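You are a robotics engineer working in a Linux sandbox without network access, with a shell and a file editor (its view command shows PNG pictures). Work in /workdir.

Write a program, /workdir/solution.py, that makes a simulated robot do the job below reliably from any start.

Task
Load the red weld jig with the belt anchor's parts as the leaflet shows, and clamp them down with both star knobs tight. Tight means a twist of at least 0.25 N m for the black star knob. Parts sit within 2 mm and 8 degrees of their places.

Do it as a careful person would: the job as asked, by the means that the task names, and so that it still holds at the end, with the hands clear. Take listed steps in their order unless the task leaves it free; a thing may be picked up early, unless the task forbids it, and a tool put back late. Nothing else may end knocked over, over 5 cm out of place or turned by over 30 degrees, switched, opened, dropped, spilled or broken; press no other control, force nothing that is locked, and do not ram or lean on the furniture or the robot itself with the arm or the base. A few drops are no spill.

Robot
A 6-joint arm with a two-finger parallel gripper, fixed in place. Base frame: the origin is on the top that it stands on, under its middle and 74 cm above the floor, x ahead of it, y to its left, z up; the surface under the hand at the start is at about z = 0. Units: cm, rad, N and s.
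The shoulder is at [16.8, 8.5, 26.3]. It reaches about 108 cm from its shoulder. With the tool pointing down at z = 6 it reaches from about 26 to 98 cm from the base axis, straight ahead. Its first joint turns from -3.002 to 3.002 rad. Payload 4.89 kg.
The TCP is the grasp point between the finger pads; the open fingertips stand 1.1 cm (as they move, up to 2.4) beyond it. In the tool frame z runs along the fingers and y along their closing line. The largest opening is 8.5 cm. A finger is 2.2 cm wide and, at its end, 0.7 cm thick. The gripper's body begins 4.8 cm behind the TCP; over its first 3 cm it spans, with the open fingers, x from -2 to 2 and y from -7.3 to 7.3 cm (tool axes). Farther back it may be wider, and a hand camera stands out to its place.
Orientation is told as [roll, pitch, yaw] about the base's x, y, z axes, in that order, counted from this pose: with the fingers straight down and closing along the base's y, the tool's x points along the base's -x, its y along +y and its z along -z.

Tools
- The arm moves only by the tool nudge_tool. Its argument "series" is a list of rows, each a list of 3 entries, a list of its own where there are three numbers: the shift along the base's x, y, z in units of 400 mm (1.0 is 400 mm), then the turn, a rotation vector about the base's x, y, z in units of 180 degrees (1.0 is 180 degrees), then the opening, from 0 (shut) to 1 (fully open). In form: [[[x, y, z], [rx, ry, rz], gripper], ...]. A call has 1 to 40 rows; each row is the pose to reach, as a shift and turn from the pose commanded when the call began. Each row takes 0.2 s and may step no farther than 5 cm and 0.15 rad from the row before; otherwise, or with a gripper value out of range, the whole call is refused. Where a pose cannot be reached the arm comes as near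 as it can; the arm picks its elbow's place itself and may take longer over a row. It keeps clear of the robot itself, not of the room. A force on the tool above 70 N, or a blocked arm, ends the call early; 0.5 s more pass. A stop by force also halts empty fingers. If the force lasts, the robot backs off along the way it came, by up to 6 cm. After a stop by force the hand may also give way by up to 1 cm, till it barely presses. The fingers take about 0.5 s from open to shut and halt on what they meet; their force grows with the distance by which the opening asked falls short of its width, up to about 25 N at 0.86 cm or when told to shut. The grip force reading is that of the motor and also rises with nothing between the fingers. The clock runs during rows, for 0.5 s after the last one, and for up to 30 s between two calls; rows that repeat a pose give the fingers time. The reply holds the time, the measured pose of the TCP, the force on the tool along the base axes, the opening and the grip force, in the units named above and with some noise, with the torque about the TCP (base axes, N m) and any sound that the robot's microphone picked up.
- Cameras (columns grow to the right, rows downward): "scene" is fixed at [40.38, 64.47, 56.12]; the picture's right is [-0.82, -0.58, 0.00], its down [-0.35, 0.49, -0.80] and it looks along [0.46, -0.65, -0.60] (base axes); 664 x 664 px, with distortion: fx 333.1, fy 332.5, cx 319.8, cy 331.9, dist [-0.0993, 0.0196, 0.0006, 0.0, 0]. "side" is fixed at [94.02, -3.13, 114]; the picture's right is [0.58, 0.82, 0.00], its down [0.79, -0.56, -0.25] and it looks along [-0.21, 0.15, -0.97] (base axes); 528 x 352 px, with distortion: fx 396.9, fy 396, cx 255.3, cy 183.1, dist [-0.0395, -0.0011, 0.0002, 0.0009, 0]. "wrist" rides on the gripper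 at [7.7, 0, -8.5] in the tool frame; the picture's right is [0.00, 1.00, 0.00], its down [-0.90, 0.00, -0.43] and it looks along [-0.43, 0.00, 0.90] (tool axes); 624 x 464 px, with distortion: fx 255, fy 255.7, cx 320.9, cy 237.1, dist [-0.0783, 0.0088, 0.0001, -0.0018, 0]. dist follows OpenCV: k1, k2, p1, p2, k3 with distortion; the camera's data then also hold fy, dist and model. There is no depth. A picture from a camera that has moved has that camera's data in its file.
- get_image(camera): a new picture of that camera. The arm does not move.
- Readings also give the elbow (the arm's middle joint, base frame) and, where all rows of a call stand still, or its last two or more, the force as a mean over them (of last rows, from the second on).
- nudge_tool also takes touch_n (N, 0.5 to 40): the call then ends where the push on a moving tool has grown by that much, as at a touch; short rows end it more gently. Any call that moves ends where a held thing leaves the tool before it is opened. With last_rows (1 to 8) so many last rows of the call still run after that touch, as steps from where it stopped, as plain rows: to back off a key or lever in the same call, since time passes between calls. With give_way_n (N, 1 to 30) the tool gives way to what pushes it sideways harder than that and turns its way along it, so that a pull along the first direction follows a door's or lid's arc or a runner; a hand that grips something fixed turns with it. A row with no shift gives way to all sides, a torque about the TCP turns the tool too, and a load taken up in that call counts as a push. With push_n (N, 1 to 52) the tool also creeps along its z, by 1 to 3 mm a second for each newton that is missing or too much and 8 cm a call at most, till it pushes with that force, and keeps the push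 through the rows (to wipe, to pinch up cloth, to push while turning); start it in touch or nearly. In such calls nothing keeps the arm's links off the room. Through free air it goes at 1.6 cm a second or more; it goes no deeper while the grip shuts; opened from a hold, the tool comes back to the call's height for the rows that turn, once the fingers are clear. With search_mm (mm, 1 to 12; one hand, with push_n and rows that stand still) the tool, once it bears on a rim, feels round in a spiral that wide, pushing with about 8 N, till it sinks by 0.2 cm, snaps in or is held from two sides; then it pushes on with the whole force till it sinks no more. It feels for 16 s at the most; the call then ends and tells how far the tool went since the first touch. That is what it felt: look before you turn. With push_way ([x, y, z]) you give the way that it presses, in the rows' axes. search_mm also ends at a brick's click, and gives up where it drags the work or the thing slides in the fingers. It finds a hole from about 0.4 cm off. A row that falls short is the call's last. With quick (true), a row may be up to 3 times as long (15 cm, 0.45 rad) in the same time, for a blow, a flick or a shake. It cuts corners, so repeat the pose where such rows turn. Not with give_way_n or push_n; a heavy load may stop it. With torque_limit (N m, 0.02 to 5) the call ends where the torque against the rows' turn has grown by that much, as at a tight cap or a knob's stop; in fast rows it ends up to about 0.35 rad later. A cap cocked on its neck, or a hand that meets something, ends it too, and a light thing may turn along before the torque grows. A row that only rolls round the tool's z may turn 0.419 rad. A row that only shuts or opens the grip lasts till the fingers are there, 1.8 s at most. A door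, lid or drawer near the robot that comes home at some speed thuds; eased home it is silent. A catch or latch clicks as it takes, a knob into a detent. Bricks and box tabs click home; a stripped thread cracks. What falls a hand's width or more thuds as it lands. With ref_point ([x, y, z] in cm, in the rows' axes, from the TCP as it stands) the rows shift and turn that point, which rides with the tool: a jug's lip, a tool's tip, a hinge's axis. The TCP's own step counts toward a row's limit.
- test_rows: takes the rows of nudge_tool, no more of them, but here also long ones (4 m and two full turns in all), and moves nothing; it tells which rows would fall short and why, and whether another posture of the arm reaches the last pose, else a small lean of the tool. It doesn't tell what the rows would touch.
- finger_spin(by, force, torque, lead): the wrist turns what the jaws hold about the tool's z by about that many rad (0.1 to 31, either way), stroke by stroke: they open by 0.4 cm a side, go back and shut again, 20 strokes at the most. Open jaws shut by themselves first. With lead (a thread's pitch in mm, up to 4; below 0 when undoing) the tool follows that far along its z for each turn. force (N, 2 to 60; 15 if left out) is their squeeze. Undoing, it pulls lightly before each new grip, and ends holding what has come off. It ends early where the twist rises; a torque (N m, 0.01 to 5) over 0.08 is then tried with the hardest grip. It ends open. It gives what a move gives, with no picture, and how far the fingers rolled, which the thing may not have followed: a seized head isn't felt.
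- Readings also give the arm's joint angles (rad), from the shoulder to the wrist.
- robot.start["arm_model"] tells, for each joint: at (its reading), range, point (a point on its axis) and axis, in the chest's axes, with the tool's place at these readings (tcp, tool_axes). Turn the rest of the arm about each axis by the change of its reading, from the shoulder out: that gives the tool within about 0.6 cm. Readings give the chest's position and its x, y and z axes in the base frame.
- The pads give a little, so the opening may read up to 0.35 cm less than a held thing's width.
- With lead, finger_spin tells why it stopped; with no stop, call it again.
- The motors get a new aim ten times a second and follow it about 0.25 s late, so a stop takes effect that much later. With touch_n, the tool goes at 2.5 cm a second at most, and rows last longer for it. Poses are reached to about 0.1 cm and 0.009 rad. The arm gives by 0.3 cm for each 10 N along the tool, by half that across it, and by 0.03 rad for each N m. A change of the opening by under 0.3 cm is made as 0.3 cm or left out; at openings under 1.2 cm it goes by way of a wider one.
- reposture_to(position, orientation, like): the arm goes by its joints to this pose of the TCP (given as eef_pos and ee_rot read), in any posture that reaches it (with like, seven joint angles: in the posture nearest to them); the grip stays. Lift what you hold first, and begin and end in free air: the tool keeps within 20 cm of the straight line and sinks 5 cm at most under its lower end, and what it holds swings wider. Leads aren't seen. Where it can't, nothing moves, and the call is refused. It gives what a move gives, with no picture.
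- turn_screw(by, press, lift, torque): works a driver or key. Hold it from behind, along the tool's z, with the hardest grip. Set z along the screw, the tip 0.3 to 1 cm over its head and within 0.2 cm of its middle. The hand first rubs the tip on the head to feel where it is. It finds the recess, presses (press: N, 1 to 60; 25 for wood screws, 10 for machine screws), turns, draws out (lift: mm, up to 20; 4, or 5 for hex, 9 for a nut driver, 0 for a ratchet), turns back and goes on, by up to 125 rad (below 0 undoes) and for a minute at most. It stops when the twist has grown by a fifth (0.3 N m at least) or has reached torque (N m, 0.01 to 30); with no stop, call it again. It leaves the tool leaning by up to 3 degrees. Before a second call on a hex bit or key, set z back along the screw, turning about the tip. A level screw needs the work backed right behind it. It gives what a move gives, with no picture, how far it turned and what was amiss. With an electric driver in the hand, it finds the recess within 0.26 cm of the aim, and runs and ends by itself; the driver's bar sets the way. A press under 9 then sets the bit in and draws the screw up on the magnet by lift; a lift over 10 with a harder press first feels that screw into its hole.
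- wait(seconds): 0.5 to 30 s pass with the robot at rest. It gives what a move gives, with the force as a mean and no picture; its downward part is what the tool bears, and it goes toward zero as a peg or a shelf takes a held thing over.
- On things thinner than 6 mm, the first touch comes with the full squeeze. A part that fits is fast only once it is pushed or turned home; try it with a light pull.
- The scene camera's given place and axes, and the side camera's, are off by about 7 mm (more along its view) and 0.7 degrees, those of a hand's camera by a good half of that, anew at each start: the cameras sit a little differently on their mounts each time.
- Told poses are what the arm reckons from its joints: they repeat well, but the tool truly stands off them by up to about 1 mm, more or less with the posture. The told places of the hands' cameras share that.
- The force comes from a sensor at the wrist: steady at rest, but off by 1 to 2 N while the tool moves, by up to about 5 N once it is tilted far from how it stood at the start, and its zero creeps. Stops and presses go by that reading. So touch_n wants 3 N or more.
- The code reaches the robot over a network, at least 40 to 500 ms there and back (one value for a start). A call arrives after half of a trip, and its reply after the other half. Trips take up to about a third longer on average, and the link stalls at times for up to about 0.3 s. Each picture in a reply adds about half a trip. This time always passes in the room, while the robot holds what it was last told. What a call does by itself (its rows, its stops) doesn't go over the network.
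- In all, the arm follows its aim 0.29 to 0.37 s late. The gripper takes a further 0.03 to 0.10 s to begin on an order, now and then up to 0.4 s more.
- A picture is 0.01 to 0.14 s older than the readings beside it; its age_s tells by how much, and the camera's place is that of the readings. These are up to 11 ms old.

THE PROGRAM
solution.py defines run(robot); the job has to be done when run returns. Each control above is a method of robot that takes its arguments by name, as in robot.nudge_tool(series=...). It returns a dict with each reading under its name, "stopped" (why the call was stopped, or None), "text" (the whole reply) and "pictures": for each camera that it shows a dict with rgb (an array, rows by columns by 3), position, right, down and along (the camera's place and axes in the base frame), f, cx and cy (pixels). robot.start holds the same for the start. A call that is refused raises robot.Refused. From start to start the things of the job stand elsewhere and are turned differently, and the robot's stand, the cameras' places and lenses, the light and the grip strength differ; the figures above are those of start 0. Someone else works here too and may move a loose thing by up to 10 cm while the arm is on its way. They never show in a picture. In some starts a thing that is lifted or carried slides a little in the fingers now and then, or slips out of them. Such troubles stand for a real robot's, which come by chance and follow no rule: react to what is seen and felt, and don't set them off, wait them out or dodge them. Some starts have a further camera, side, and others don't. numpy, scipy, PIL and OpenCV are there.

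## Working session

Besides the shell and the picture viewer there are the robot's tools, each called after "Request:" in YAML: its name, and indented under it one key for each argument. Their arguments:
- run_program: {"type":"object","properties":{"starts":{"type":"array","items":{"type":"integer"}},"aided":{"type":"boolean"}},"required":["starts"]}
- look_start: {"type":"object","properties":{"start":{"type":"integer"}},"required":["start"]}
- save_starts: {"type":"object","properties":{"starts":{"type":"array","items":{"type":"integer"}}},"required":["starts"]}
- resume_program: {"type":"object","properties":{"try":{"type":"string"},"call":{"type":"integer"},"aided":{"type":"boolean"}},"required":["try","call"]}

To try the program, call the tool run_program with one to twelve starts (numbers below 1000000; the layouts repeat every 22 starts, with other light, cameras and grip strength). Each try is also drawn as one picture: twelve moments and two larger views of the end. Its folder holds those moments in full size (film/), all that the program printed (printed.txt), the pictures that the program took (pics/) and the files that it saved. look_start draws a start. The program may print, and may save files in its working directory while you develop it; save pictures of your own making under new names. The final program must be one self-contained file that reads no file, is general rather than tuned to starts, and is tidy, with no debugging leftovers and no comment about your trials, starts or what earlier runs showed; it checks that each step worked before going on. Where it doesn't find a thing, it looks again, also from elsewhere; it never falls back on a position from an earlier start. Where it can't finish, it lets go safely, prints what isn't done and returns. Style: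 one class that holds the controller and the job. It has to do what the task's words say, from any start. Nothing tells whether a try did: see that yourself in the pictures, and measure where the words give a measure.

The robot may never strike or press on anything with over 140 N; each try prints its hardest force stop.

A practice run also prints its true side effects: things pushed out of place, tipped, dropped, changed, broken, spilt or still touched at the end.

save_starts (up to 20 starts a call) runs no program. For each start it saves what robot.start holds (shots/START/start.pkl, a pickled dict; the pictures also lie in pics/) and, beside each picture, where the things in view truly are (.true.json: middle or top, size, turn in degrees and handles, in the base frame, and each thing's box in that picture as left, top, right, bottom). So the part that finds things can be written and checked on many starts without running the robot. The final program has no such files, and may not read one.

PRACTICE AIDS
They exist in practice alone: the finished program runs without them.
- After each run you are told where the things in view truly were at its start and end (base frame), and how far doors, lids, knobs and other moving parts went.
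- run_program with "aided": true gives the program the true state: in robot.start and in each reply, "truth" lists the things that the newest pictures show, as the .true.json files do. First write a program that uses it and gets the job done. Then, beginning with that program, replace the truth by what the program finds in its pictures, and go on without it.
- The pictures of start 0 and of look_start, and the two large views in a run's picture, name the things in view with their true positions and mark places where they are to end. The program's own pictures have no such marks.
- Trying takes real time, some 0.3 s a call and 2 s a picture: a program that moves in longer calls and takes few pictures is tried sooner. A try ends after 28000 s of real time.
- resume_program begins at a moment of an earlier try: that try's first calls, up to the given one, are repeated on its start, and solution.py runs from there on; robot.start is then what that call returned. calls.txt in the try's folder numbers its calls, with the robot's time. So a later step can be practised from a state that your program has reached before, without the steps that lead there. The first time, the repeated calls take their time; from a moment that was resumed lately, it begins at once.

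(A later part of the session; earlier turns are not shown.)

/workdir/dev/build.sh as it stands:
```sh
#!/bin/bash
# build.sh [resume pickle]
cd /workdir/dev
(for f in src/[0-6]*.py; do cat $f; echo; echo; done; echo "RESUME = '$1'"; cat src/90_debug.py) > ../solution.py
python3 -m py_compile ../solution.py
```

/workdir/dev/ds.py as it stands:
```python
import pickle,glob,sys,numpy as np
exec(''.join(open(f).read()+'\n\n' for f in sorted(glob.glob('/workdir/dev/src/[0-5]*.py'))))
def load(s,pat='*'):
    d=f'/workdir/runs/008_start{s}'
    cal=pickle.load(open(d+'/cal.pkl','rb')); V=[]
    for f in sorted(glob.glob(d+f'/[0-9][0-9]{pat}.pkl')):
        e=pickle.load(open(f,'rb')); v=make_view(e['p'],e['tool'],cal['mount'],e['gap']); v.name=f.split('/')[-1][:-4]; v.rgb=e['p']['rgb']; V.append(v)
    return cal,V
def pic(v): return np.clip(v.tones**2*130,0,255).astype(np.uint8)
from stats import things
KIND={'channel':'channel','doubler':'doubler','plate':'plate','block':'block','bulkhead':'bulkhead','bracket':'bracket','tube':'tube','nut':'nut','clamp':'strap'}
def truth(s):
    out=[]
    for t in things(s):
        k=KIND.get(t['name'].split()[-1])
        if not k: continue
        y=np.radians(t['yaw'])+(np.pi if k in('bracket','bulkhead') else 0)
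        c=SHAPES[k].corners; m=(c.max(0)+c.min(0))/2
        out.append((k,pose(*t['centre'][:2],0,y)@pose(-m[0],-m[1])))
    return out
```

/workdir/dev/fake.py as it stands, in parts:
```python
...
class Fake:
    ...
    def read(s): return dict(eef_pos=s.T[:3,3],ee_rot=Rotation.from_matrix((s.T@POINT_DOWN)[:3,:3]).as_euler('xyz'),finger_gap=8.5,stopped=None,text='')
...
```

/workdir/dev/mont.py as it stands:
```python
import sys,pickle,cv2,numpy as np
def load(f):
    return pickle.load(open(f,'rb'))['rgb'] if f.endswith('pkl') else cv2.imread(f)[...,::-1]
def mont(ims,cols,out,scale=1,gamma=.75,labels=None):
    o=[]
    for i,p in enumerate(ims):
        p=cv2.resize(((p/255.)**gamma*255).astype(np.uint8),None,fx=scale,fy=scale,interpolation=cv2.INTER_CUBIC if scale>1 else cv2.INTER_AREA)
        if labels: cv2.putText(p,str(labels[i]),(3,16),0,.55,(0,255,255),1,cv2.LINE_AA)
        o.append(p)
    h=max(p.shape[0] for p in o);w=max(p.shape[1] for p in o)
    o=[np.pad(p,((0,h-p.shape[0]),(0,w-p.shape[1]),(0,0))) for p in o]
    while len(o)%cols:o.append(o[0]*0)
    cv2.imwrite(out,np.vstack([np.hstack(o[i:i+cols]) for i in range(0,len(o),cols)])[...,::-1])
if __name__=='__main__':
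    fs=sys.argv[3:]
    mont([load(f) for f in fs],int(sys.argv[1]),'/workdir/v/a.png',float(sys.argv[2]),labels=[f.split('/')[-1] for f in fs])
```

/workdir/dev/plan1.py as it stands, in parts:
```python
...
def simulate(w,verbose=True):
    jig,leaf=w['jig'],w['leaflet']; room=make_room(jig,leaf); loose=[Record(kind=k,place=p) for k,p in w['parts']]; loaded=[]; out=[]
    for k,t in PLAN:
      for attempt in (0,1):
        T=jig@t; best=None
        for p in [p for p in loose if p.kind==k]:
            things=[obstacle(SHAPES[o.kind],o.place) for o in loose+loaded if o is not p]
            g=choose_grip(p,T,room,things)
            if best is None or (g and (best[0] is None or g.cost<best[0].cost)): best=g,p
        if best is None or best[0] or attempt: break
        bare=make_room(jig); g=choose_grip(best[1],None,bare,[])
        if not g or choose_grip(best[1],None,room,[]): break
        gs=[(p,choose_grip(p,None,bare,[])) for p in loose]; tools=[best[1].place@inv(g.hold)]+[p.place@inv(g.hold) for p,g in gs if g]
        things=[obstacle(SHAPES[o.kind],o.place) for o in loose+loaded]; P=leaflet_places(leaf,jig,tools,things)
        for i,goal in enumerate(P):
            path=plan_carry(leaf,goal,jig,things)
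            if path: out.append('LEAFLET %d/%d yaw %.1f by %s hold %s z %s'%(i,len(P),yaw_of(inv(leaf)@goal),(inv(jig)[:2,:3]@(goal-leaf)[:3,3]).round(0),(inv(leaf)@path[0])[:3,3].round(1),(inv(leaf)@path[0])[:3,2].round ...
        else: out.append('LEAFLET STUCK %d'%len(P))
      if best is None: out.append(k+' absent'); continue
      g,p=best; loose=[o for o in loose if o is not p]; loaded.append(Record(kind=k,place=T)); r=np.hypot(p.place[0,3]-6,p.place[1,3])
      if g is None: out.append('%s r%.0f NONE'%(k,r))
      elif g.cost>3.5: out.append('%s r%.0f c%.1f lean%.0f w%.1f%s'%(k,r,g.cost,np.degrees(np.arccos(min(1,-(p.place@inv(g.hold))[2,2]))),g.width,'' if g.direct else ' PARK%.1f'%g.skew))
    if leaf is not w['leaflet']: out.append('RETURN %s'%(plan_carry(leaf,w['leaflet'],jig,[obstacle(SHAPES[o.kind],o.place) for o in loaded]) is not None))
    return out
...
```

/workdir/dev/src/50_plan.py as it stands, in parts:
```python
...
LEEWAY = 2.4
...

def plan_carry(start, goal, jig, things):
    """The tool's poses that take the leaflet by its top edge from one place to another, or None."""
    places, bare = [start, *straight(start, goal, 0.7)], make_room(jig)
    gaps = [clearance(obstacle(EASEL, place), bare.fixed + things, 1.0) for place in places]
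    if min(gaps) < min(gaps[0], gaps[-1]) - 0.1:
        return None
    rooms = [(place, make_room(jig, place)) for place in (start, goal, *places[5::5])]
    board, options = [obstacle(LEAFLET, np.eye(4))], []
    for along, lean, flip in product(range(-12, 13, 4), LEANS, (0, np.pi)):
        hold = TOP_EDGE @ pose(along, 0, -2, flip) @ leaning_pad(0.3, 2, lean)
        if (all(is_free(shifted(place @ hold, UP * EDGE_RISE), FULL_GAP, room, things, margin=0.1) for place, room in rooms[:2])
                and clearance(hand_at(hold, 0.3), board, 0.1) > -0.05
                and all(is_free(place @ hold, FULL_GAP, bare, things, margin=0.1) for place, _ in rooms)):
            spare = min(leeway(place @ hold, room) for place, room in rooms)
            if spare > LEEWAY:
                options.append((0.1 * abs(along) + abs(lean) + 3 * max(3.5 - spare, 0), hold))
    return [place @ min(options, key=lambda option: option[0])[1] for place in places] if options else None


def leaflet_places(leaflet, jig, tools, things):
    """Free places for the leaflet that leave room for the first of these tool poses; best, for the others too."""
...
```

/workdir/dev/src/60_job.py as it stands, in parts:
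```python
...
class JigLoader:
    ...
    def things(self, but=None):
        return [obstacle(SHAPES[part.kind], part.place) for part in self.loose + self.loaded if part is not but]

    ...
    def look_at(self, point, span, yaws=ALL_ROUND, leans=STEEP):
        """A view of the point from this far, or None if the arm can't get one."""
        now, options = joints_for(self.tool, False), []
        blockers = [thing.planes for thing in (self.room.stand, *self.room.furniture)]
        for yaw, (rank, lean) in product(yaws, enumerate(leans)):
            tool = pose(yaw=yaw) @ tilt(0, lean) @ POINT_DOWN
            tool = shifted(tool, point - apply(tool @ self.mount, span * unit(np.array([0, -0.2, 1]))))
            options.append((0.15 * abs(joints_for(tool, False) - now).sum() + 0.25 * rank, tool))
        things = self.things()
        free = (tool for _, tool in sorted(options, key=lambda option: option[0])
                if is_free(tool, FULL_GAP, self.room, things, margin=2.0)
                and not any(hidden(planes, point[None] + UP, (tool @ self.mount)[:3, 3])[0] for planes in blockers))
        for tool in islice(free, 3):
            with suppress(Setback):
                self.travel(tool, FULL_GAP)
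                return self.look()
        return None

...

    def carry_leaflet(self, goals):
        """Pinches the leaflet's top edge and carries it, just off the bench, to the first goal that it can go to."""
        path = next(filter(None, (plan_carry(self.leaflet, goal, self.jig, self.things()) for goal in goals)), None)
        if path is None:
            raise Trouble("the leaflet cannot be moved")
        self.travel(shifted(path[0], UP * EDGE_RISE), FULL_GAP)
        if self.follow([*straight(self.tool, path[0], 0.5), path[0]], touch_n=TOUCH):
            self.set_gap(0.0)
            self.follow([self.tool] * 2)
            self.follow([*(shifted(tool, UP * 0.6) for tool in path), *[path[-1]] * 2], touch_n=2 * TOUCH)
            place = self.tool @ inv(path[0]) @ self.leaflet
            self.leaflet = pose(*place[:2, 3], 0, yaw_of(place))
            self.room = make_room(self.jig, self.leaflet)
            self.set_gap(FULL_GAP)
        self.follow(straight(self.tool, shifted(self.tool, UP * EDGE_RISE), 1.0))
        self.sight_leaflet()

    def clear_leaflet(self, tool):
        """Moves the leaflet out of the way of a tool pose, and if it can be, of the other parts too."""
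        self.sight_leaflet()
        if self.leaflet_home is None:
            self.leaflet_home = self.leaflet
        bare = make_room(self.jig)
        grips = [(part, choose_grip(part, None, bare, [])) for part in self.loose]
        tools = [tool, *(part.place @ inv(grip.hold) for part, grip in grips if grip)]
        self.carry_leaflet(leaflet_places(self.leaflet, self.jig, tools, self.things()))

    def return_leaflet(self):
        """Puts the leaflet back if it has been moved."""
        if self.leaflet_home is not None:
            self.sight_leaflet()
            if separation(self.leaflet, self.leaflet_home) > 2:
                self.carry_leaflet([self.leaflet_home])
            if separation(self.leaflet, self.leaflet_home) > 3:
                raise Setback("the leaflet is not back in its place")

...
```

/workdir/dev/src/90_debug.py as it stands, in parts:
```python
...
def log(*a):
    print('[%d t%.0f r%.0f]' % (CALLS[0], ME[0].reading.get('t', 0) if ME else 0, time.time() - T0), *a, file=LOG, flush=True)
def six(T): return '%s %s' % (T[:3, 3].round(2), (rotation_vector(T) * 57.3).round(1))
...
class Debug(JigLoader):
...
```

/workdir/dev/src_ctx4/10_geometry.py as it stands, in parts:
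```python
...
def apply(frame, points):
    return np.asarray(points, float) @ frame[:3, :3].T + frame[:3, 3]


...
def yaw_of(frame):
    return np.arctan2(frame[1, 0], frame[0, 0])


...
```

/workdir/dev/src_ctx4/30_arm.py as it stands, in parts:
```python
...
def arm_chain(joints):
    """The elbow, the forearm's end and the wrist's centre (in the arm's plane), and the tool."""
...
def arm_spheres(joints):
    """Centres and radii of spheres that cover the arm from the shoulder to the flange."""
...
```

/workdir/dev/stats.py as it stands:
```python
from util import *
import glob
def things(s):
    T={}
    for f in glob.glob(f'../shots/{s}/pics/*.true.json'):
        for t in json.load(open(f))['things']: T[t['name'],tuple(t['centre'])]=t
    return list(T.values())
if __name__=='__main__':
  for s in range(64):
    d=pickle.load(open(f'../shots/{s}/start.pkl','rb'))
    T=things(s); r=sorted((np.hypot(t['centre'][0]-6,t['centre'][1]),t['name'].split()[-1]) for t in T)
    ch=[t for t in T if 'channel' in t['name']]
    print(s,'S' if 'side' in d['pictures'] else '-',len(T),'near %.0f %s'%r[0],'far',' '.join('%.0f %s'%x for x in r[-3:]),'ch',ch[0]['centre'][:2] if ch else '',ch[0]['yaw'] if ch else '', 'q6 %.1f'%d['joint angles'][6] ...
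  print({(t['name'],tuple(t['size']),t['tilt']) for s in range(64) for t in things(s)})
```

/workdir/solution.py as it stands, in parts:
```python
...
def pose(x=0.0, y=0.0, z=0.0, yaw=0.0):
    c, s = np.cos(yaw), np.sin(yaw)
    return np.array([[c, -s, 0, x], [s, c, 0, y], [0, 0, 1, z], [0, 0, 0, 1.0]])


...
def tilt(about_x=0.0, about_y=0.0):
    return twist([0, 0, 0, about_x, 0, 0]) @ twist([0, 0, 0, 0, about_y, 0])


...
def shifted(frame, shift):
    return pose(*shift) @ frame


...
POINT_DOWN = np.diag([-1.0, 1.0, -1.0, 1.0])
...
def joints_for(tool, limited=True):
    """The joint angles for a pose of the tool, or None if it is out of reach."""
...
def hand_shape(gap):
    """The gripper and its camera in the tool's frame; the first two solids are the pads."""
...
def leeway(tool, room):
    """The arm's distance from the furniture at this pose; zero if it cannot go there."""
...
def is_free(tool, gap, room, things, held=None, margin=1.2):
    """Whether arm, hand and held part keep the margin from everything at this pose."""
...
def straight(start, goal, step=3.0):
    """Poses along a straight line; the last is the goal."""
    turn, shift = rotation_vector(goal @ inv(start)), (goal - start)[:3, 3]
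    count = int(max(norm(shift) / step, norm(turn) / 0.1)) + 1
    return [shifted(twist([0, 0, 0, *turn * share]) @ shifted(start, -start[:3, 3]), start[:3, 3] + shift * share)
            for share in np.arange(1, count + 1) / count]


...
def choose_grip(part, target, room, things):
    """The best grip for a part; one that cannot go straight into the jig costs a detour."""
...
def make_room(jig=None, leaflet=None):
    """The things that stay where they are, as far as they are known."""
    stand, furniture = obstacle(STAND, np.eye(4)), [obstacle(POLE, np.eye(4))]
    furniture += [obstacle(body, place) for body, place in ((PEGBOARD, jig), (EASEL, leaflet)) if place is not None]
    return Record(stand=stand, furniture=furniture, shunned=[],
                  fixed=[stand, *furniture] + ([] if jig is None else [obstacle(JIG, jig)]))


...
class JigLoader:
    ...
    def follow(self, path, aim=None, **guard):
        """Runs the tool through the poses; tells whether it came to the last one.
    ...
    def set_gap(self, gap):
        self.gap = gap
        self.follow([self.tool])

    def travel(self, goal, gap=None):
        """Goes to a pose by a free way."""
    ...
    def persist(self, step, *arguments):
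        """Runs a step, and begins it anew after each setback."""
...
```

```bash
cd /workdir/dev; python3 - <<'E'
p='src/50_plan.py'; s=open(p).read()
s=s.replace("def plan_carry(start, goal, jig, things):","def plan_carry(start, goal, jig, things, margin):")
s=s.replace("room, things, margin=0.1) for place, room in rooms[:2])","room, things, margin) for place, room in rooms[:2])")
s=s.replace("bare, things, margin=0.1) for place, _ in rooms)","bare, things, margin) for place, _ in rooms)")
s=s.replace("            if spare > LEEWAY:\n                options.append((0.1","            if spare > LEEWAY + margin:\n                options.append((0.1")
open(p,'w').write(s)
p='src/60_job.py'; s=open(p).read()
s=s.replace("def carry_leaflet(self, goals):","def carry_leaflet(self, goals, margin):")
s=s.replace("        path = next(filter(None, (plan_carry(self.leaflet, goal, self.jig, self.things()) for goal in goals)), None)\n","        things = self.things()\n        path = next(filter(None, (plan_carry(self.leaflet, goal, self.jig, things, margin) for goal in goals)), None)\n")
s=s.replace("self.carry_leaflet(leaflet_places(self.leaflet, self.jig, tools, self.things()))","self.carry_leaflet(leaflet_places(self.leaflet, self.jig, tools, self.things()), 0.6)")
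s=s.replace("self.carry_leaflet([self.leaflet_home])","self.carry_leaflet([self.leaflet_home], 0.1)")
open(p,'w').write(s)
s=open('plan1.py').read()
s=s.replace("plan_carry(leaf,goal,jig,things)","plan_carry(leaf,goal,jig,things,0.6)").replace("for o in loaded]) is not None","for o in loaded],0.1) is not None")
open('plan1.py','w').write(s)
E
export OMP_NUM_THREADS=1 OPENBLAS_NUM_THREADS=1; (python3 plan1.py 19 > /tmp/a.txt 2>&1) & (time python3 plan1.py 20 > /tmp/b.txt 2>&1); wait; cat /tmp/a.txt /tmp/b.txt; ./build.sh; cat sm.py
```

```text
Traceback (most recent call last):
  File "/workdir/dev/plan1.py", line 29, in <module>
    t=time.time(); o=simulate(pickle.load(open(f'worlds/{s}.pkl','rb'))); print(s,'%.0fs'%(time.time()-t),'; '.join(o),flush=True)
                     ~~~~~~~~^^^^^^^^^^^^^^^^^^^^^^^^^^^^^^^^^^^^^^^^^^^
  File "/workdir/dev/plan1.py", line 18, in simulate
    path=plan_carry(leaf,goal,jig,things,0.6)
  File "<string>", line 1204, in plan_carry
  File "<string>", line 1204, in <genexpr>
  File "<string>", line 947, in is_free
AttributeError: 'float' object has no attribute 'kind'
Traceback (most recent call last):
  File "/workdir/dev/plan1.py", line 29, in <module>
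    t=time.time(); o=simulate(pickle.load(open(f'worlds/{s}.pkl','rb'))); print(s,'%.0fs'%(time.time()-t),'; '.join(o),flush=True)
                     ~~~~~~~~^^^^^^^^^^^^^^^^^^^^^^^^^^^^^^^^^^^^^^^^^^^
  File "/workdir/dev/plan1.py", line 18, in simulate
    path=plan_carry(leaf,goal,jig,things,0.6)
  File "<string>", line 1204, in plan_carry
  File "<string>", line 1204, in <genexpr>
  File "<string>", line 947, in is_free
AttributeError: 'float' object has no attribute 'kind'
import sys,re,glob
# compact digest of a run's log: only what is out of the ordinary
for name in sys.argv[1:]:
  for d in sorted(glob.glob(f'/workdir/runs/{name}')):
    L=open(d+'/log.txt').read().replace('np.float64','').replace('array','').split('\n'); print('==',d.split('/')[-1],L[-2][:30]); cur=''; sup={'seen':[],'hold':[],'seat':[]}
    for i,l in enumerate(L):
        m=re.match(r'\[(\d+) t\d+ r\d+\] +(.*)',l)
        if not m:
            if 'Error' in l or 'Trouble:' in l: print('   ',l[:200])
            continue
        c,t=m.groups(); o=None; num=lambda s:[float(x) for x in re.findall(r'-?\d+\.?\d*(?:e-?\d+)?',s)]
        if t.startswith('LOAD'): cur=t[5:]
        elif t.startswith('find'): o=t if not re.match(r'find \d',t) else 'find %s -> %d min %.2f'%(t.split()[1],t.count("('"),min(num(x)[2] for x in t.split("('")[1:]) if "('" in t else 0)
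        elif t.startswith('pick '): o=t if 'park' in t else None
        elif t.startswith(('SLIP','SETBACK','TROUBLE','park')): o=t.split(' F ')[0] if t!='park' else None
        elif t.startswith('seen'):
            n=num(t); sup['seen'].append(n[0] if n else 0); o=t if not n or n[0]<.45 else None
        elif t.startswith('hold'):
            n=num(t); sup['hold'].append(n[0]); o=t if n[0]<.5 or max(map(abs,n[1:4]))>.35 or max(map(abs,n[4:7]))>3 else None
        elif t.startswith('seat'):
            n=num(t); sup['seat'].append(n[4]); o=t if n[4]<.6 or max(map(abs,n[:3]))>.12 or abs(n[3])>3 else None
        elif t.startswith('lower'): o=t if num(t)[0]>1 or 'False' in t else None
        elif t.startswith('!'):
            if 'finger_spin' in t: o='spin '+t[t.index('fingers rolled')+15:][:90] if 'stopped' in t else None
            elif 'left the tool' not in t and ('TOUCH' not in t or 'heard' in t or 'stops so' in t): o=t[:260]
        if o and 'does not go in' not in o: print(' ',c,cur,'|',re.sub(r' +',' ',o)[:230])
    print('  min',{k:min(v,default=0) for k,v in sup.items()})
real	0m21.391s
user	0m21.153s
sys	0m0.052s
```

```bash
cd /workdir/dev; sed -i 's/room, things, margin) for place, room in rooms\[:2\])/room, things, None, margin) for place, room in rooms[:2])/; s/bare, things, margin) for place, _ in rooms)/bare, things, None, margin) for place, _ in rooms)/' src/50_plan.py
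export OMP_NUM_THREADS=1 OPENBLAS_NUM_THREADS=1; (python3 plan1.py 19 > /tmp/a.txt 2>&1) & (time python3 plan1.py 20 > /tmp/b.txt 2>&1); wait; cat /tmp/a.txt /tmp/b.txt; ./build.sh
```

```text
19 19s LEAFLET 0/31 yaw -0.4 by [4. 9.] hold [ 0.9 15.4 26.7] z [-0.78 -0.31 -0.54]; RETURN True
20 29s bulkhead r41 c4.6 lean31 w0.2 PARK0.8; LEAFLET 4/35 yaw -0.2 by [4. 6.] hold [ 8.9 15.4 26.6] z [-0.85 -0.26 -0.45]; RETURN True
real	0m29.220s
user	0m28.952s
sys	0m0.083s
```

```bash
cd /workdir/dev; ./build.sh; cat >> ../solution.py <<'E'
def probe(s):
    s.persist(s.survey); log('leaf', six(inv(s.jig) @ s.leaflet))
    bare = make_room(s.jig)
    part = min(s.loose, key=lambda p: leeway(p.place @ inv(choose_grip(p, None, bare, []).hold), s.room) if norm(p.place[:2, 3]) > 90 else 99)
    s.persist(s.clear_leaflet, part.place @ inv(choose_grip(part, None, bare, []).hold))
    s.persist(s.withdraw)
Debug.work = probe
E
python3 -m py_compile ../solution.py
```

```text
(no output)
```

Request:
run_program:
  starts: [19,20]

```text
start 19: the program ran to its end; ended at 125 s after 47 calls; force stops 0; side effects: none; picture: runs/025_start19/film.png
truly, at the start (base frame, cm): long channel middle [73.4, 5.3, 1.4], turned 48.0 degrees; deep doubler middle [48.6, -14.4, 2.1], turned -111.0 degrees; shallow closing plate middle [76.3, 45.5, 0.8], turned 176.0 degrees; copper backing block middle [45.0, -1.5, 0.7], turned -38.0 degrees; black bulkhead middle [41.6, -23.0, 2.0], turned -15.0 degrees; gold angle bracket middle [31.3, -15.1, 2.0], turned -62.0 degrees; crush tube middle [59.5, -3.1, 2.0], turned 49.0 degrees; square weld nut middle [60.0, -10.9, 0.5], turned -151.0 degrees; square weld nut middle [41.3, -5.9, 0.5], turned 160.0 degrees;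 yellow strap clamp middle [55.8, -6.1, 0.7], turned -135.0 degrees; copper backing block middle [99.3, 31.9, 0.7], turned -159.0 degrees; black bulkhead middle [70.6, 59.9, 2.0], turned -29.0 degrees; gold angle bracket middle [85.9, 36.8, 2.0], turned -122.0 degrees; crush tube middle [69.6, 34.8, 2.0], turned 70.0 degrees; square weld nut middle [93.1, 38.2, 0.5], turned -18.0 degrees; square weld nut middle [98.0, 40.2, 0.5], turned -56.0 degrees
truly, at the end (base frame, cm): long channel middle [73.4, 5.3, 1.4], turned 48.0 degrees; deep doubler middle [48.6, -14.4, 2.1], turned -111.0 degrees; shallow closing plate middle [76.3, 45.5, 0.8], turned 176.0 degrees; copper backing block middle [45.0, -1.5, 0.7], turned -38.0 degrees; black bulkhead middle [41.6, -23.0, 2.0], turned -15.0 degrees; gold angle bracket middle [31.3, -15.1, 2.0], turned -62.0 degrees; crush tube middle [59.5, -3.1, 2.0], turned 49.0 degrees; square weld nut middle [60.0, -10.9, 0.5], turned -151.0 degrees; square weld nut middle [41.3, -5.9, 0.5], turned 160.0 degrees; yellow strap clamp middle [55.8, -6.1, 0.7], turned -135.0 degrees; copper backing block middle [99.3, 31.9, 0.7], turned -159.0 degrees; black bulkhead middle [70.6, 59.9, 2.0], turned -29.0 degrees; gold angle bracket middle [85.9, 36.8, 2.0], turned -122.0 degrees; crush tube middle [69.6, 34.8, 2.0], turned 70.0 degrees; square weld nut middle [93.1, 38.2, 0.5], turned -18.0 degrees; square weld nut middle [98.0, 40.2, 0.5], turned -56.0 degrees

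start 20: the program ran to its end; ended at 111 s after 47 calls; force stops 0; side effects: none; picture: runs/025_start20/film.png
truly, at the start (base frame, cm): long channel middle [75.1, 9.6, 1.4], turned 50.0 degrees; deep doubler middle [38.8, 5.1, 2.1], turned 60.0 degrees; shallow closing plate middle [68.5, 49.6, 0.8], turned 111.0 degrees; copper backing block middle [44.1, -19.8, 0.7], turned -74.0 degrees; black bulkhead middle [46.3, -9.6, 2.0], turned -18.0 degrees; gold angle bracket middle [31.5, -18.2, 2.0], turned -51.0 degrees; crush tube middle [25.0, -3.2, 2.0], turned -116.0 degrees; square weld nut middle [53.0, -3.0, 0.5], turned 122.0 degrees; square weld nut middle [33.8, -6.1, 0.5], turned 94.0 degrees; yellow strap clamp middle [45.9, 20.1, 0.7], turned 142.0 degrees; copper backing block middle [65.3, 37.8, 0.7], turned -116.0 degrees; black bulkhead middle [94.2, 38.8, 2.0], turned 74.0 degrees; gold angle bracket middle [76.4, 56.1, 2.0], turned -162.0 degrees; crush tube middle [77.8, 33.9, 2.0], turned 100.0 degrees; square weld nut middle [96.5, 49.4, 0.5], turned -164.0 degrees; square weld nut middle [103.6, 33.3, 0.5], turned -12.0 degrees
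truly, at the end (base frame, cm): long channel middle [75.1, 9.6, 1.4], turned 50.0 degrees; deep doubler middle [38.8, 5.1, 2.1], turned 60.0 degrees; shallow closing plate middle [68.5, 49.6, 0.8], turned 111.0 degrees; copper backing block middle [44.1, -19.8, 0.7], turned -74.0 degrees; black bulkhead middle [46.3, -9.6, 2.0], turned -18.0 degrees; gold angle bracket middle [31.5, -18.2, 2.0], turned -51.0 degrees; crush tube middle [25.0, -3.2, 2.0], turned -116.0 degrees; square weld nut middle [53.0, -3.0, 0.5], turned 122.0 degrees; square weld nut middle [33.8, -6.1, 0.5], turned 94.0 degrees; yellow strap clamp middle [45.9, 20.1, 0.7], turned 142.0 degrees; copper backing block middle [65.3, 37.8, 0.7], turned -116.0 degrees; black bulkhead middle [94.2, 38.8, 2.0], turned 74.0 degrees; gold angle bracket middle [76.4, 56.1, 2.0], turned -162.0 degrees; crush tube middle [77.8, 33.9, 2.0], turned 100.0 degrees; square weld nut middle [96.5, 49.4, 0.5], turned -164.0 degrees; square weld nut middle [103.6, 33.3, 0.5], turned -12.0 degrees
```

```bash
cd /workdir; cut -c1-260 runs/025_start19/log.txt | grep -v find; cut -c1-260 runs/025_start20/log.txt | grep -v find
```

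```text
[23 t42 r65] leaf [-8.74 12.73  0.  ] [ 0.   0.  10.3]
[25 t54 r78]   leaflet in jig [-9.6  12.48  0.  ] [0.  0.  9.8] vs expected [-0.9 -0.1  0. ] [ 0.   0.  -0.5]
[27 t73 r106]   guarded end F [0.6, -1.7, 1.5] gap 8.53
[30 t79 r121]   guarded end F [0.8, -1.4, -1.8] gap 0.32
[34 t93 r130]   leaflet in jig [-0.86 21.52  0.  ] [  0.    0.  -13.3] vs expected [0.75 0.36 0.  ] [ 0.   0.  -0.3]
[36 t96 r134]   leaflet in jig [-0.84 21.49  0.  ] [  0.    0.  -13.3] vs expected [ 0.03 -0.02  0.  ] [0. 0. 0.]
[38 t100 r140]   guarded end F [0.5, -2.1, 0.1] gap 8.53
[41 t106 r155]   guarded end F [0.1, -1.2, 0.0] gap 0.27
[45 t121 r164]   leaflet in jig [-9.49 12.68  0.  ] [0.  0.  9.2] vs expected [0.24 0.25 0.  ] [ 0.   0.  -0.4]
[47 t124 r168] END
[23 t39 r62] leaf [-8.42 18.04  0.  ] [0.  0.  2.4]
[25 t49 r72]   leaflet in jig [-8.19 17.72  0.  ] [0.  0.  2.1] vs expected [ 0.22 -0.33  0.  ] [ 0.   0.  -0.3]
[27 t70 r103]   guarded end F [0.3, -0.3, -0.4] gap 8.5
[30 t76 r111]   ! LEANT t: 79.3 eef_pos: [38.98, 44.28, 27.52] ee_rot: [-0.829, 0.822, 0.038] ft_force: [-0.4, 0.4, -3.5] ft_torque: [0.16, -0.03, 0.13] finger_gap: 0.32 finger_force: 36.3 joint angles: [0.778, 0.857, 0.0, 0.885, 0.66, 1.782, 0.489] elbow: [28
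[30 t76 r111]   ! nudge_tool eef_pos: [38.98, 44.28, 27.52] ft_force: [-0.4, 0.4, -3.5] ft_torque: [0.16, -0.03, 0.13] finger_gap: 0.32 finger_force: 36.3 the upper arm leant on something, up to 62 N hardest press of base, trunk or arm so far: 57 N stops so fa
[34 t85 r120]   leaflet in jig [-6.02 19.82  0.  ] [ 0.   0.  -4.1] vs expected [-0.17  0.47  0.  ] [ 0.   0.  -0.1]
[36 t87 r124]   leaflet in jig [-6.   19.85  0.  ] [ 0.   0.  -4.1] vs expected [0.01 0.03 0.  ] [0. 0. 0.]
[38 t91 r129]   guarded end F [-0.1, 0.1, -0.4] gap 8.5
[41 t97 r137]   guarded end F [-0.3, 1.0, 0.5] gap 0.28
[45 t108 r146]   leaflet in jig [-7.83 17.9   0.  ] [0.  0.  2.2] vs expected [0.36 0.27 0.  ] [ 0.   0.  -0.1]
[47 t111 r150] END
```

View /workdir/runs/025_start19/film.png

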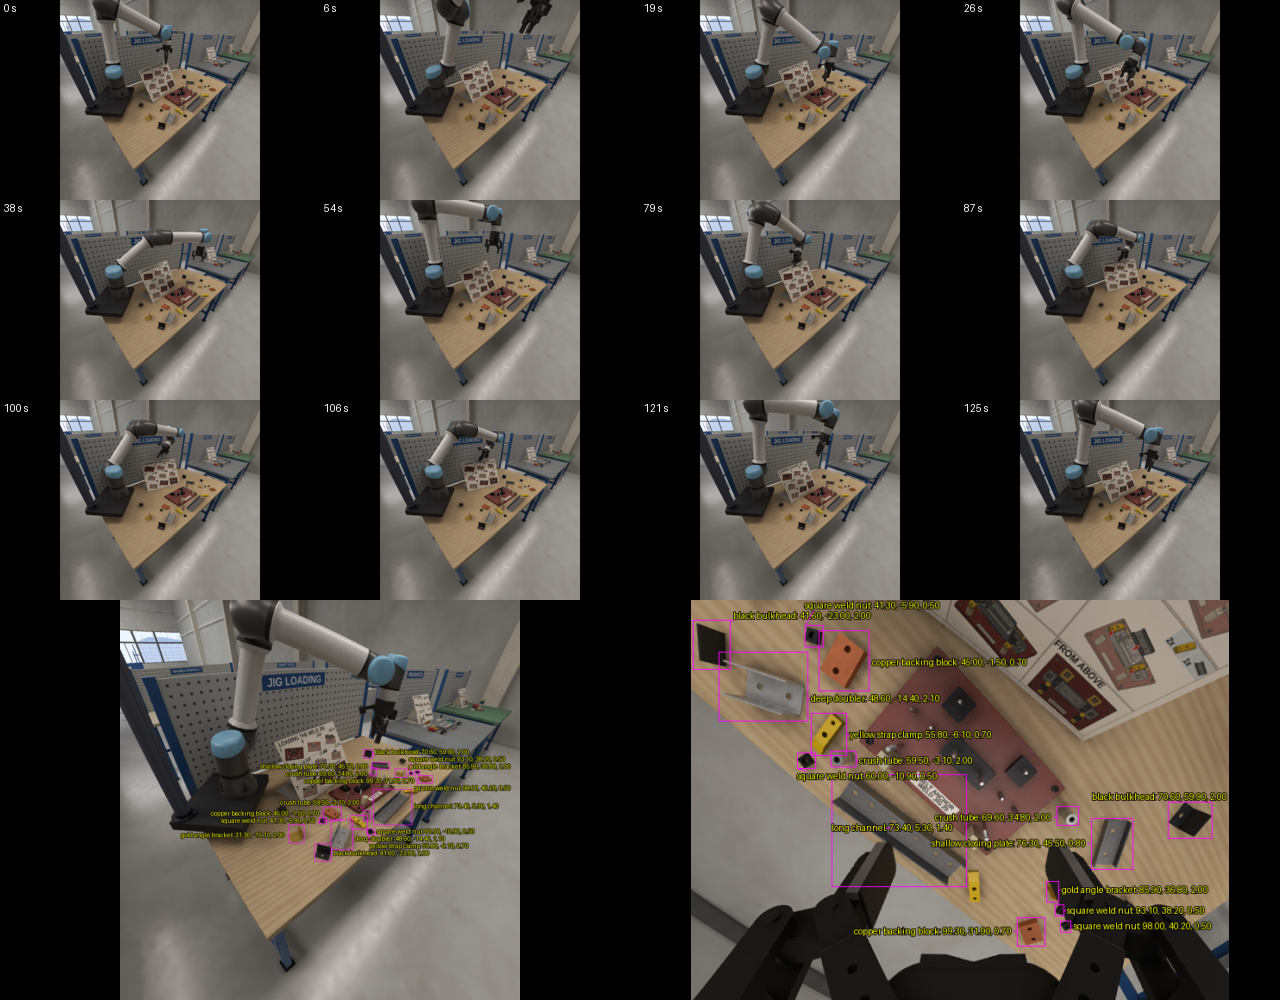

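```bash
cd /workdir/dev; grep -n "leant" ../runs/025_start20/log.txt | cut -c1-900; cat rp.py | head -40; ls ../runs/025_start20 ../runs/025_start20/pics | head -60
```

```text
5:[30 t76 r111]   ! LEANT t: 79.3 eef_pos: [38.98, 44.28, 27.52] ee_rot: [-0.829, 0.822, 0.038] ft_force: [-0.4, 0.4, -3.5] ft_torque: [0.16, -0.03, 0.13] finger_gap: 0.32 finger_force: 36.3 joint angles: [0.778, 0.857, 0.0, 0.885, 0.66, 1.782, 0.489] elbow: [28.39, 23.09, 54.1] joints allow a turn about the tool's z of: [2.443, -3.491] the upper arm leant on something, up to 62 N chest position: [0.02, -0.0, 26.29] chest axes: [[1.0, 0.0, 0.0], [0.0, 1.0, 0.0], [0.0, 0.0, 1.0]] hardest press of base, trunk or arm so far: 57 N stops so far: 1 stopped in row 8: the arm was blocked (upper arm on something outside); the commanded pose is now the measured one
6:[30 t76 r111]   ! nudge_tool eef_pos: [38.98, 44.28, 27.52] ft_force: [-0.4, 0.4, -3.5] ft_torque: [0.16, -0.03, 0.13] finger_gap: 0.32 finger_force: 36.3 the upper arm leant on something, up to 62 N hardest press of base, trunk or arm so far: 57 N stops so far: 1 stopped in row 8: the arm was blocked (upper arm on something outside)
from ds import *
import json,os
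from mont import mont
class U(pickle.Unpickler):
    def find_class(s,m,n): return super().find_class(m,n)
class Run:
    def __init__(s,name):
        s.d=glob.glob(f'/workdir/runs/{name}')[0]; s.calls=[int(os.path.basename(f)[1:-4]) for f in sorted(glob.glob(s.d+'/v[0-9]*.pkl'))]
        s.pics=sorted(f for f in glob.glob(s.d+'/pics/*_wrist.png') if '/000_' not in f)
        s.states={int(f.split('_c')[-1][:-4]):f for f in glob.glob(s.d+'/st*.pkl')}
    def state(s,call): return Record(**pickle.load(open(s.states[max([c for c in s.states if c<=call] or [min(s.states)])],'rb')))
    def view(s,call,bench=True):
        e=pickle.load(open(s.d+'/v%03d.pkl'%call,'rb')); st=s.state(call)
        if 'p' in e: p=e['p']
        else:
            f=s.pics[len(s.pics)-len(s.calls)+s.calls.index(call)]; p=json.load(open(f[:-4]+'.json')); p['rgb']=cv2.imread(f)[...,::-1].copy()
        v=make_view(p,e['tool'],st.mount,e['gap']); v.e=e
        if bench: read_bench(v,st.tint,st.jig,[(JIG,st.jig),(EASEL,st.leaflet),(STAND,np.eye(4))])
        return v
def over(v,items,centre=None,half=70,scale=3):
    im=cv2.resize(np.clip(v.tones*150,0,255).astype(np.uint8),None,fx=scale,fy=scale,interpolation=cv2.INTER_CUBIC)
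    for k,pl in items:
        rel=inv(v.camera)@pl; b=SHAPES[k] if isinstance(k,str) else k
        for q in project(v,apply(rel,b.points[visible_edges(v,b,rel)[0]])): cv2.circle(im,tuple(np.rint((q+.5)*scale-.5).astype(int)),1,(255,0,0),-1)
    if centre is None: return im
    c=(pixels(v,np.array(centre,float))*scale).astype(int); h=half*scale; im=cv2.copyMakeBorder(im,h,h,h,h,0); c=np.clip(c,0,np.array(im.shape[1::-1])-2*h)
    return im[c[1]:c[1]+2*h,c[0]:c[0]+2*h]
def show(ims,cols=4,scale=1): mont(ims,cols,'/workdir/v/a.png',scale,gamma=1)
def desc(p): return '%s %s yaw %.0f down %s m%.2f'%(p.kind,p.place[:2,3].round(1),57.3*yaw_of(p.place),(-p.place[2,:3]).round(1),p.merit)
../runs/025_start20:
calls.txt
film
film.png
log.txt
pics
printed.txt
solution.py
v003.pkl
v005.pkl
v007.pkl
v009.pkl
v011.pkl
v013.pkl
v015.pkl
v017.pkl
v019.pkl
v021.pkl
v023.pkl
v025.pkl
v034.pkl
v036.pkl
v045.pkl
v047.pkl

../runs/025_start20/pics:
000_scene.json
000_scene.png
000_side.json
000_side.png
000_wrist.json
000_wrist.png
004_wrist.json
004_wrist.png
007_wrist.json
007_wrist.png
009_wrist.json
009_wrist.png
012_wrist.json
012_wrist.png
014_wrist.json
014_wrist.png
017_wrist.json
017_wrist.png
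019_wrist.json
019_wrist.png
022_wrist.json
022_wrist.png
024_wrist.json
024_wrist.png
027_wrist.json
027_wrist.png
029_wrist.json
029_wrist.png
032_wrist.json
032_wrist.png
044_wrist.json
044_wrist.png
047_wrist.json
047_wrist.png
```

```bash
cd /workdir/dev; cat > t18.py <<'E'
from ds import *
np.set_printoptions(precision=1,suppress=True,linewidth=200)
w=pickle.load(open(f'worlds/20.pkl','rb')); jig=w['jig']
j=np.array([0.778,0.857,0.885,0.66,1.782,0.489]); e,end,wr,t=arm_chain(j); print(e,t[:3,3])
c,r=arm_spheres(j); print(np.c_[apply(inv(jig),c),r][:28]); print('heading in jig',57.3*(j[0]-yaw_of(jig)))
E
python3 t18.py; python3 -c "
import json;print(json.load(open('/workdir/runs/025_start20/pics/000_scene.json')))"
```

```text
[28.9 22.5 54.1] [39.  44.2 27.5]
[[-50.7  40.   26.3   5.2]
 [-47.8  40.   28.8   5.2]
 [-44.9  40.   31.4   5.2]
 [-41.9  39.9  33.9   5.2]
 [-39.   39.9  36.4   5.2]
 [-36.1  39.9  38.9   5.2]
 [-33.2  39.9  41.5   5.2]
 [-30.3  39.8  44.    5.2]
 [-27.3  39.8  46.5   5.2]
 [-24.4  39.8  49.1   5.2]
 [-21.5  39.8  51.6   5.2]
 [-18.6  39.7  54.1   5.2]
 [-18.6  40.9  54.1   6. ]
 [-18.6  35.9  54.1   6. ]
 [-18.7  30.9  54.1   6. ]
 [-18.7  25.9  54.1   6. ]
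 [-18.7  25.9  54.1   4.1]
 [-15.2  25.9  53.5   4.1]
 [-11.7  25.9  52.9   4.1]
 [ -8.2  25.8  52.3   4.1]
 [ -4.7  25.8  51.7   4.1]
 [ -1.1  25.8  51.1   4.1]
 [  2.4  25.7  50.5   4.1]
 [  5.9  25.7  49.9   4.1]
 [  9.4  25.7  49.3   4.1]
 [ 12.9  25.6  48.7   4.1]
 [ 16.4  25.6  48.1   4.1]
 [ 19.9  25.6  47.4   4.1]]
heading in jig -0.5229342176052738
{'position': [22.35, -64.59, 72.04], 'right': [0.7538, -0.6571, 0.0], 'down': [-0.4955, -0.5684, -0.6569], 'along': [0.4316, 0.4951, -0.754], 'f': 304.9, 'cx': 319.8, 'cy': 331.9, 'fy': 304.3, 'dist': [-0.0993, 0.0196, 0.0006, 0.0, 0], 'model': 'radial', 'age_s': 0.064}
```

```bash
cd /workdir; ls runs/025_start20/film; python3 -c "
import cv2
a=cv2.imread('runs/025_start20/pics/000_scene.png'); print(a.shape)
import glob
f=sorted(glob.glob('runs/025_start20/film/*'))[6]; b=cv2.imread(f); print(f,b.shape)
cv2.imwrite('v/a.png',cv2.resize(b,None,fx=1.6,fy=1.6,interpolation=cv2.INTER_CUBIC))"
```

```text
00_0s.png
01_5s.png
02_18s.png
03_25s.png
04_30s.png
05_49s.png
06_70s.png
07_81s.png
08_87s.png
09_94s.png
10_108s.png
11_111s.png
(664, 664, 3)
runs/025_start20/film/06_70s.png (400, 640, 3)
```

View /workdir/v/a.png

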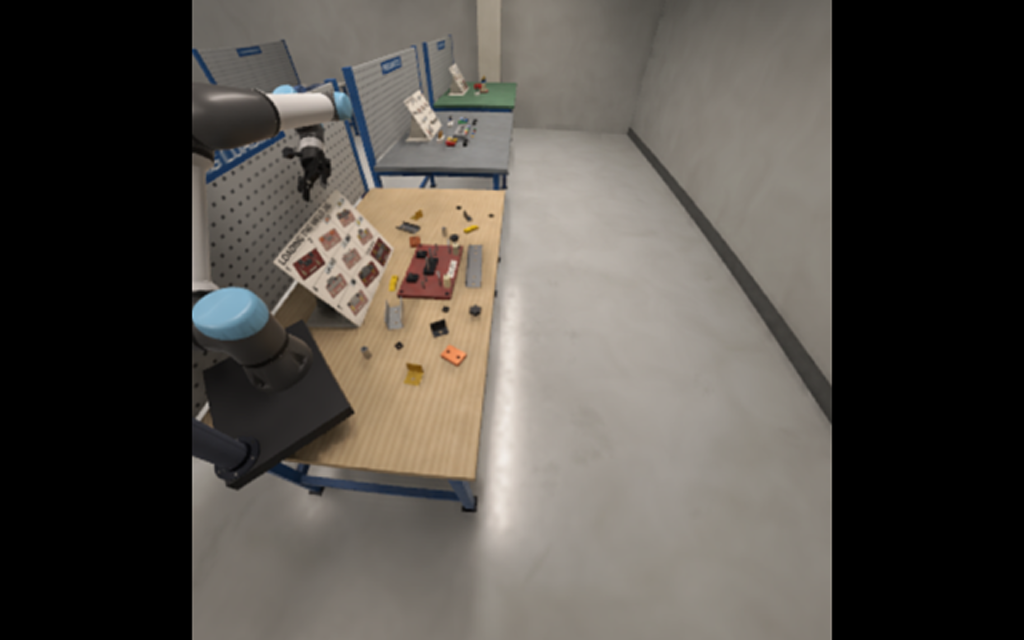

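```bash
cd /workdir/dev; cat > t19.py <<'E'
from ds import *
import json
ims=[]
for s,run in ((20,'025_start20'),(19,'025_start19')):
    w=pickle.load(open(f'worlds/{s}.pkl','rb')); jig=w['jig']
    f=f'../runs/{run}/pics/000_scene'; p=json.load(open(f+'.json')); im=cv2.imread(f+'.png'); k=2
    im=cv2.resize(im,None,fx=k,fy=k,interpolation=cv2.INTER_CUBIC); im=np.clip((im/255.)**0.7*255,0,255).astype(np.uint8)
    R=np.array([p['right'],p['down'],p['along']]); K=np.array([[p['f'],0,p['cx']],[0,p['fy'],p['cy']],[0,0,1]])
    def pr(P):
        q=(apply(jig,P)-p['position'])@R.T; return (cv2.projectPoints(q,np.zeros(3),np.zeros(3),K,np.array(p['dist'],float))[0][:,0]+.5)*k
    for y,z,col in ((51,0,(0,0,255)),(51,50,(0,0,255)),(51,60,(0,255,0)),(51,70,(255,0,255))):
        for q in pr([(x,y,z) for x in range(-60,61,4)]): cv2.circle(im,tuple(q.astype(int)),1,col,-1)
    for x in (-60,60):
        for q in pr([(x,51,z) for z in range(0,70,3)]): cv2.circle(im,tuple(q.astype(int)),1,(0,255,255),-1)
    ims.append(im[:900,:760] if s==20 else im[:900,:900])
cv2.imwrite('/workdir/v/a.png',np.hstack(ims))
E
python3 t19.py
```

```text
(no output)
```

View /workdir/v/a.png

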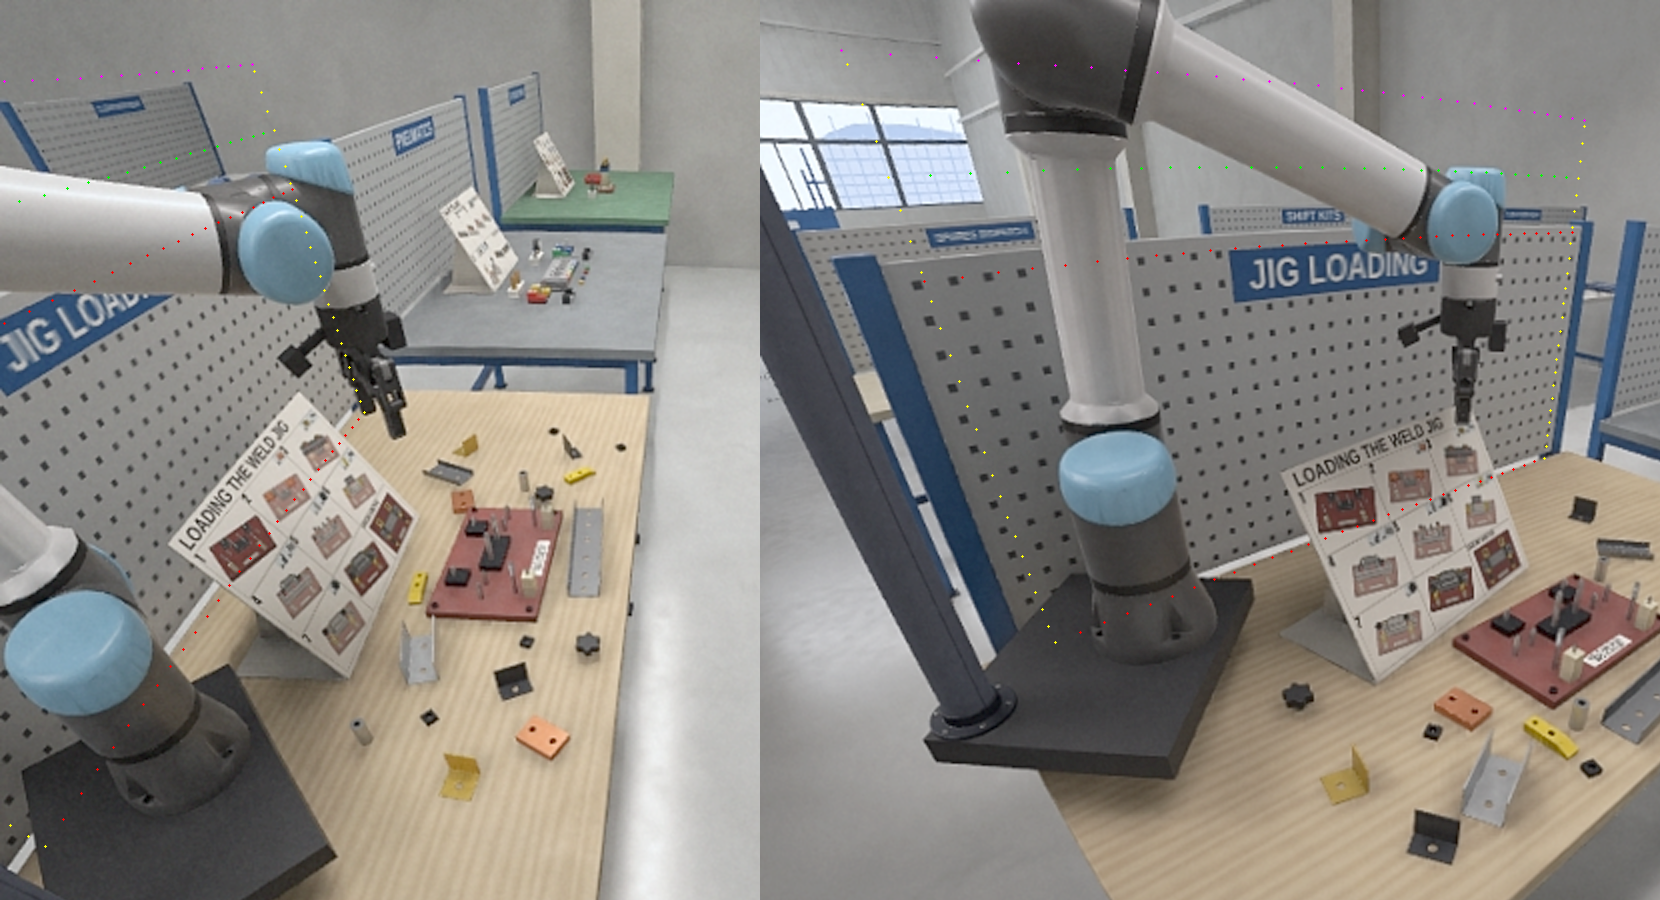

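```bash
cd /workdir/dev; ./build.sh; cat >> ../solution.py <<'E'
def probe(s):
    s.persist(s.survey); log('leaf', six(inv(s.jig) @ s.leaflet)); J = s.jig
    real = s.room
    for x, z in ((25, 20), (25, 45), (0, 47), (-18, 40), (-18, 49)):
        for yaw in (0, np.pi / 2, np.pi, -np.pi / 2):
            T = J @ pose(x, 40, z) @ tilt(0.8, 0) @ pose(yaw=yaw) @ POINT_DOWN
            corners = apply(inv(J) @ T, hand_shape(0.0).corners)
            if is_free(T, 8.5, s.room, []) and corners[:, 1].argmax() < 32 and joints_for(shifted(T, J[:3, 1] * 10)) is not None: break
        else:
            log('skip', x, z); continue
        s.travel(T); s.set_gap(0.0); s.follow([s.tool] * 2)
        ok = s.follow(straight(T, shifted(T, J[:3, 1] * 11), 0.3), touch_n=4)
        corners = apply(inv(J) @ s.tool, hand_shape(0.0).corners); log('TOUCH', ok, corners[corners[:, 1].argmax()])
        s.follow(straight(s.tool, T, 1.0)); s.set_gap(8.5)
    for lift, elbow in ((0.857, 0.885), (0.3, 1.3), (1.15, 0.5)):
        h0 = yaw_of(J) - 0.2
        at = lambda h: arm_chain([h, lift, elbow, lift + elbow, 1.8, 0.0])[3]
        try: s.travel(at(h0))
        except Setback as e: log('skip', lift); continue
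        for h in np.arange(h0 + 0.14, h0 + 0.32, 0.01):
            ok = s.follow([*straight(s.tool, at(h), 0.5), at(h)]); txt = s.reading['text']
            jj = joints_for(s.tool, False); c, r = arm_spheres(jj); c = apply(inv(J), c)
            if not ok or 'upper arm' in txt or 'leant' in txt or 'touch' in txt:
                log('ELBOW', ok, 'heading %.3f' % (jj[0] - yaw_of(J)), c[12], 'wristmax', (c[28:, 1] + r[28:]).max(), txt.replace('\n', ' ')[-260:])
                if not ok: break
        else: log('ELBOW free to', c[12])
        s.follow(straight(s.tool, at(h0), 2.0))
Debug.work = probe
E
python3 -m py_compile ../solution.py
```

```text
(no output)
```

Request:
run_program:
  starts: [20]

```text
start 20: the program ran to its end; ended at 175 s after 83 calls; force stops 0; side effects: none; picture: runs/026_start20/film.png
truly, at the start (base frame, cm): long channel middle [75.1, 9.6, 1.4], turned 50.0 degrees; deep doubler middle [38.8, 5.1, 2.1], turned 60.0 degrees; shallow closing plate middle [68.5, 49.6, 0.8], turned 111.0 degrees; copper backing block middle [44.1, -19.8, 0.7], turned -74.0 degrees; black bulkhead middle [46.3, -9.6, 2.0], turned -18.0 degrees; gold angle bracket middle [31.5, -18.2, 2.0], turned -51.0 degrees; crush tube middle [25.0, -3.2, 2.0], turned -116.0 degrees; square weld nut middle [53.0, -3.0, 0.5], turned 122.0 degrees; square weld nut middle [33.8, -6.1, 0.5], turned 94.0 degrees; yellow strap clamp middle [45.9, 20.1, 0.7], turned 142.0 degrees; copper backing block middle [65.3, 37.8, 0.7], turned -116.0 degrees; black bulkhead middle [94.2, 38.8, 2.0], turned 74.0 degrees; gold angle bracket middle [76.4, 56.1, 2.0], turned -162.0 degrees; crush tube middle [77.8, 33.9, 2.0], turned 100.0 degrees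; square weld nut middle [96.5, 49.4, 0.5], turned -164.0 degrees; square weld nut middle [103.6, 33.3, 0.5], turned -12.0 degrees
truly, at the end (base frame, cm): long channel middle [75.1, 9.6, 1.4], turned 50.0 degrees; deep doubler middle [38.8, 5.1, 2.1], turned 60.0 degrees; shallow closing plate middle [68.5, 49.6, 0.8], turned 111.0 degrees; copper backing block middle [44.1, -19.8, 0.7], turned -74.0 degrees; black bulkhead middle [46.3, -9.6, 2.0], turned -18.0 degrees; gold angle bracket middle [31.5, -18.2, 2.0], turned -51.0 degrees; crush tube middle [25.0, -3.2, 2.0], turned -116.0 degrees; square weld nut middle [53.0, -3.0, 0.5], turned 122.0 degrees; square weld nut middle [33.8, -6.1, 0.5], turned 94.0 degrees; yellow strap clamp middle [45.9, 20.1, 0.7], turned 142.0 degrees; copper backing block middle [65.3, 37.8, 0.7], turned -116.0 degrees; black bulkhead middle [94.2, 38.8, 2.0], turned 74.0 degrees; gold angle bracket middle [76.4, 56.1, 2.0], turned -162.0 degrees; crush tube middle [77.8, 33.9, 2.0], turned 100.0 degrees; square weld nut middle [96.5, 49.4, 0.5], turned -164.0 degrees; square weld nut middle [103.6, 33.3, 0.5], turned -12.0 degrees
```

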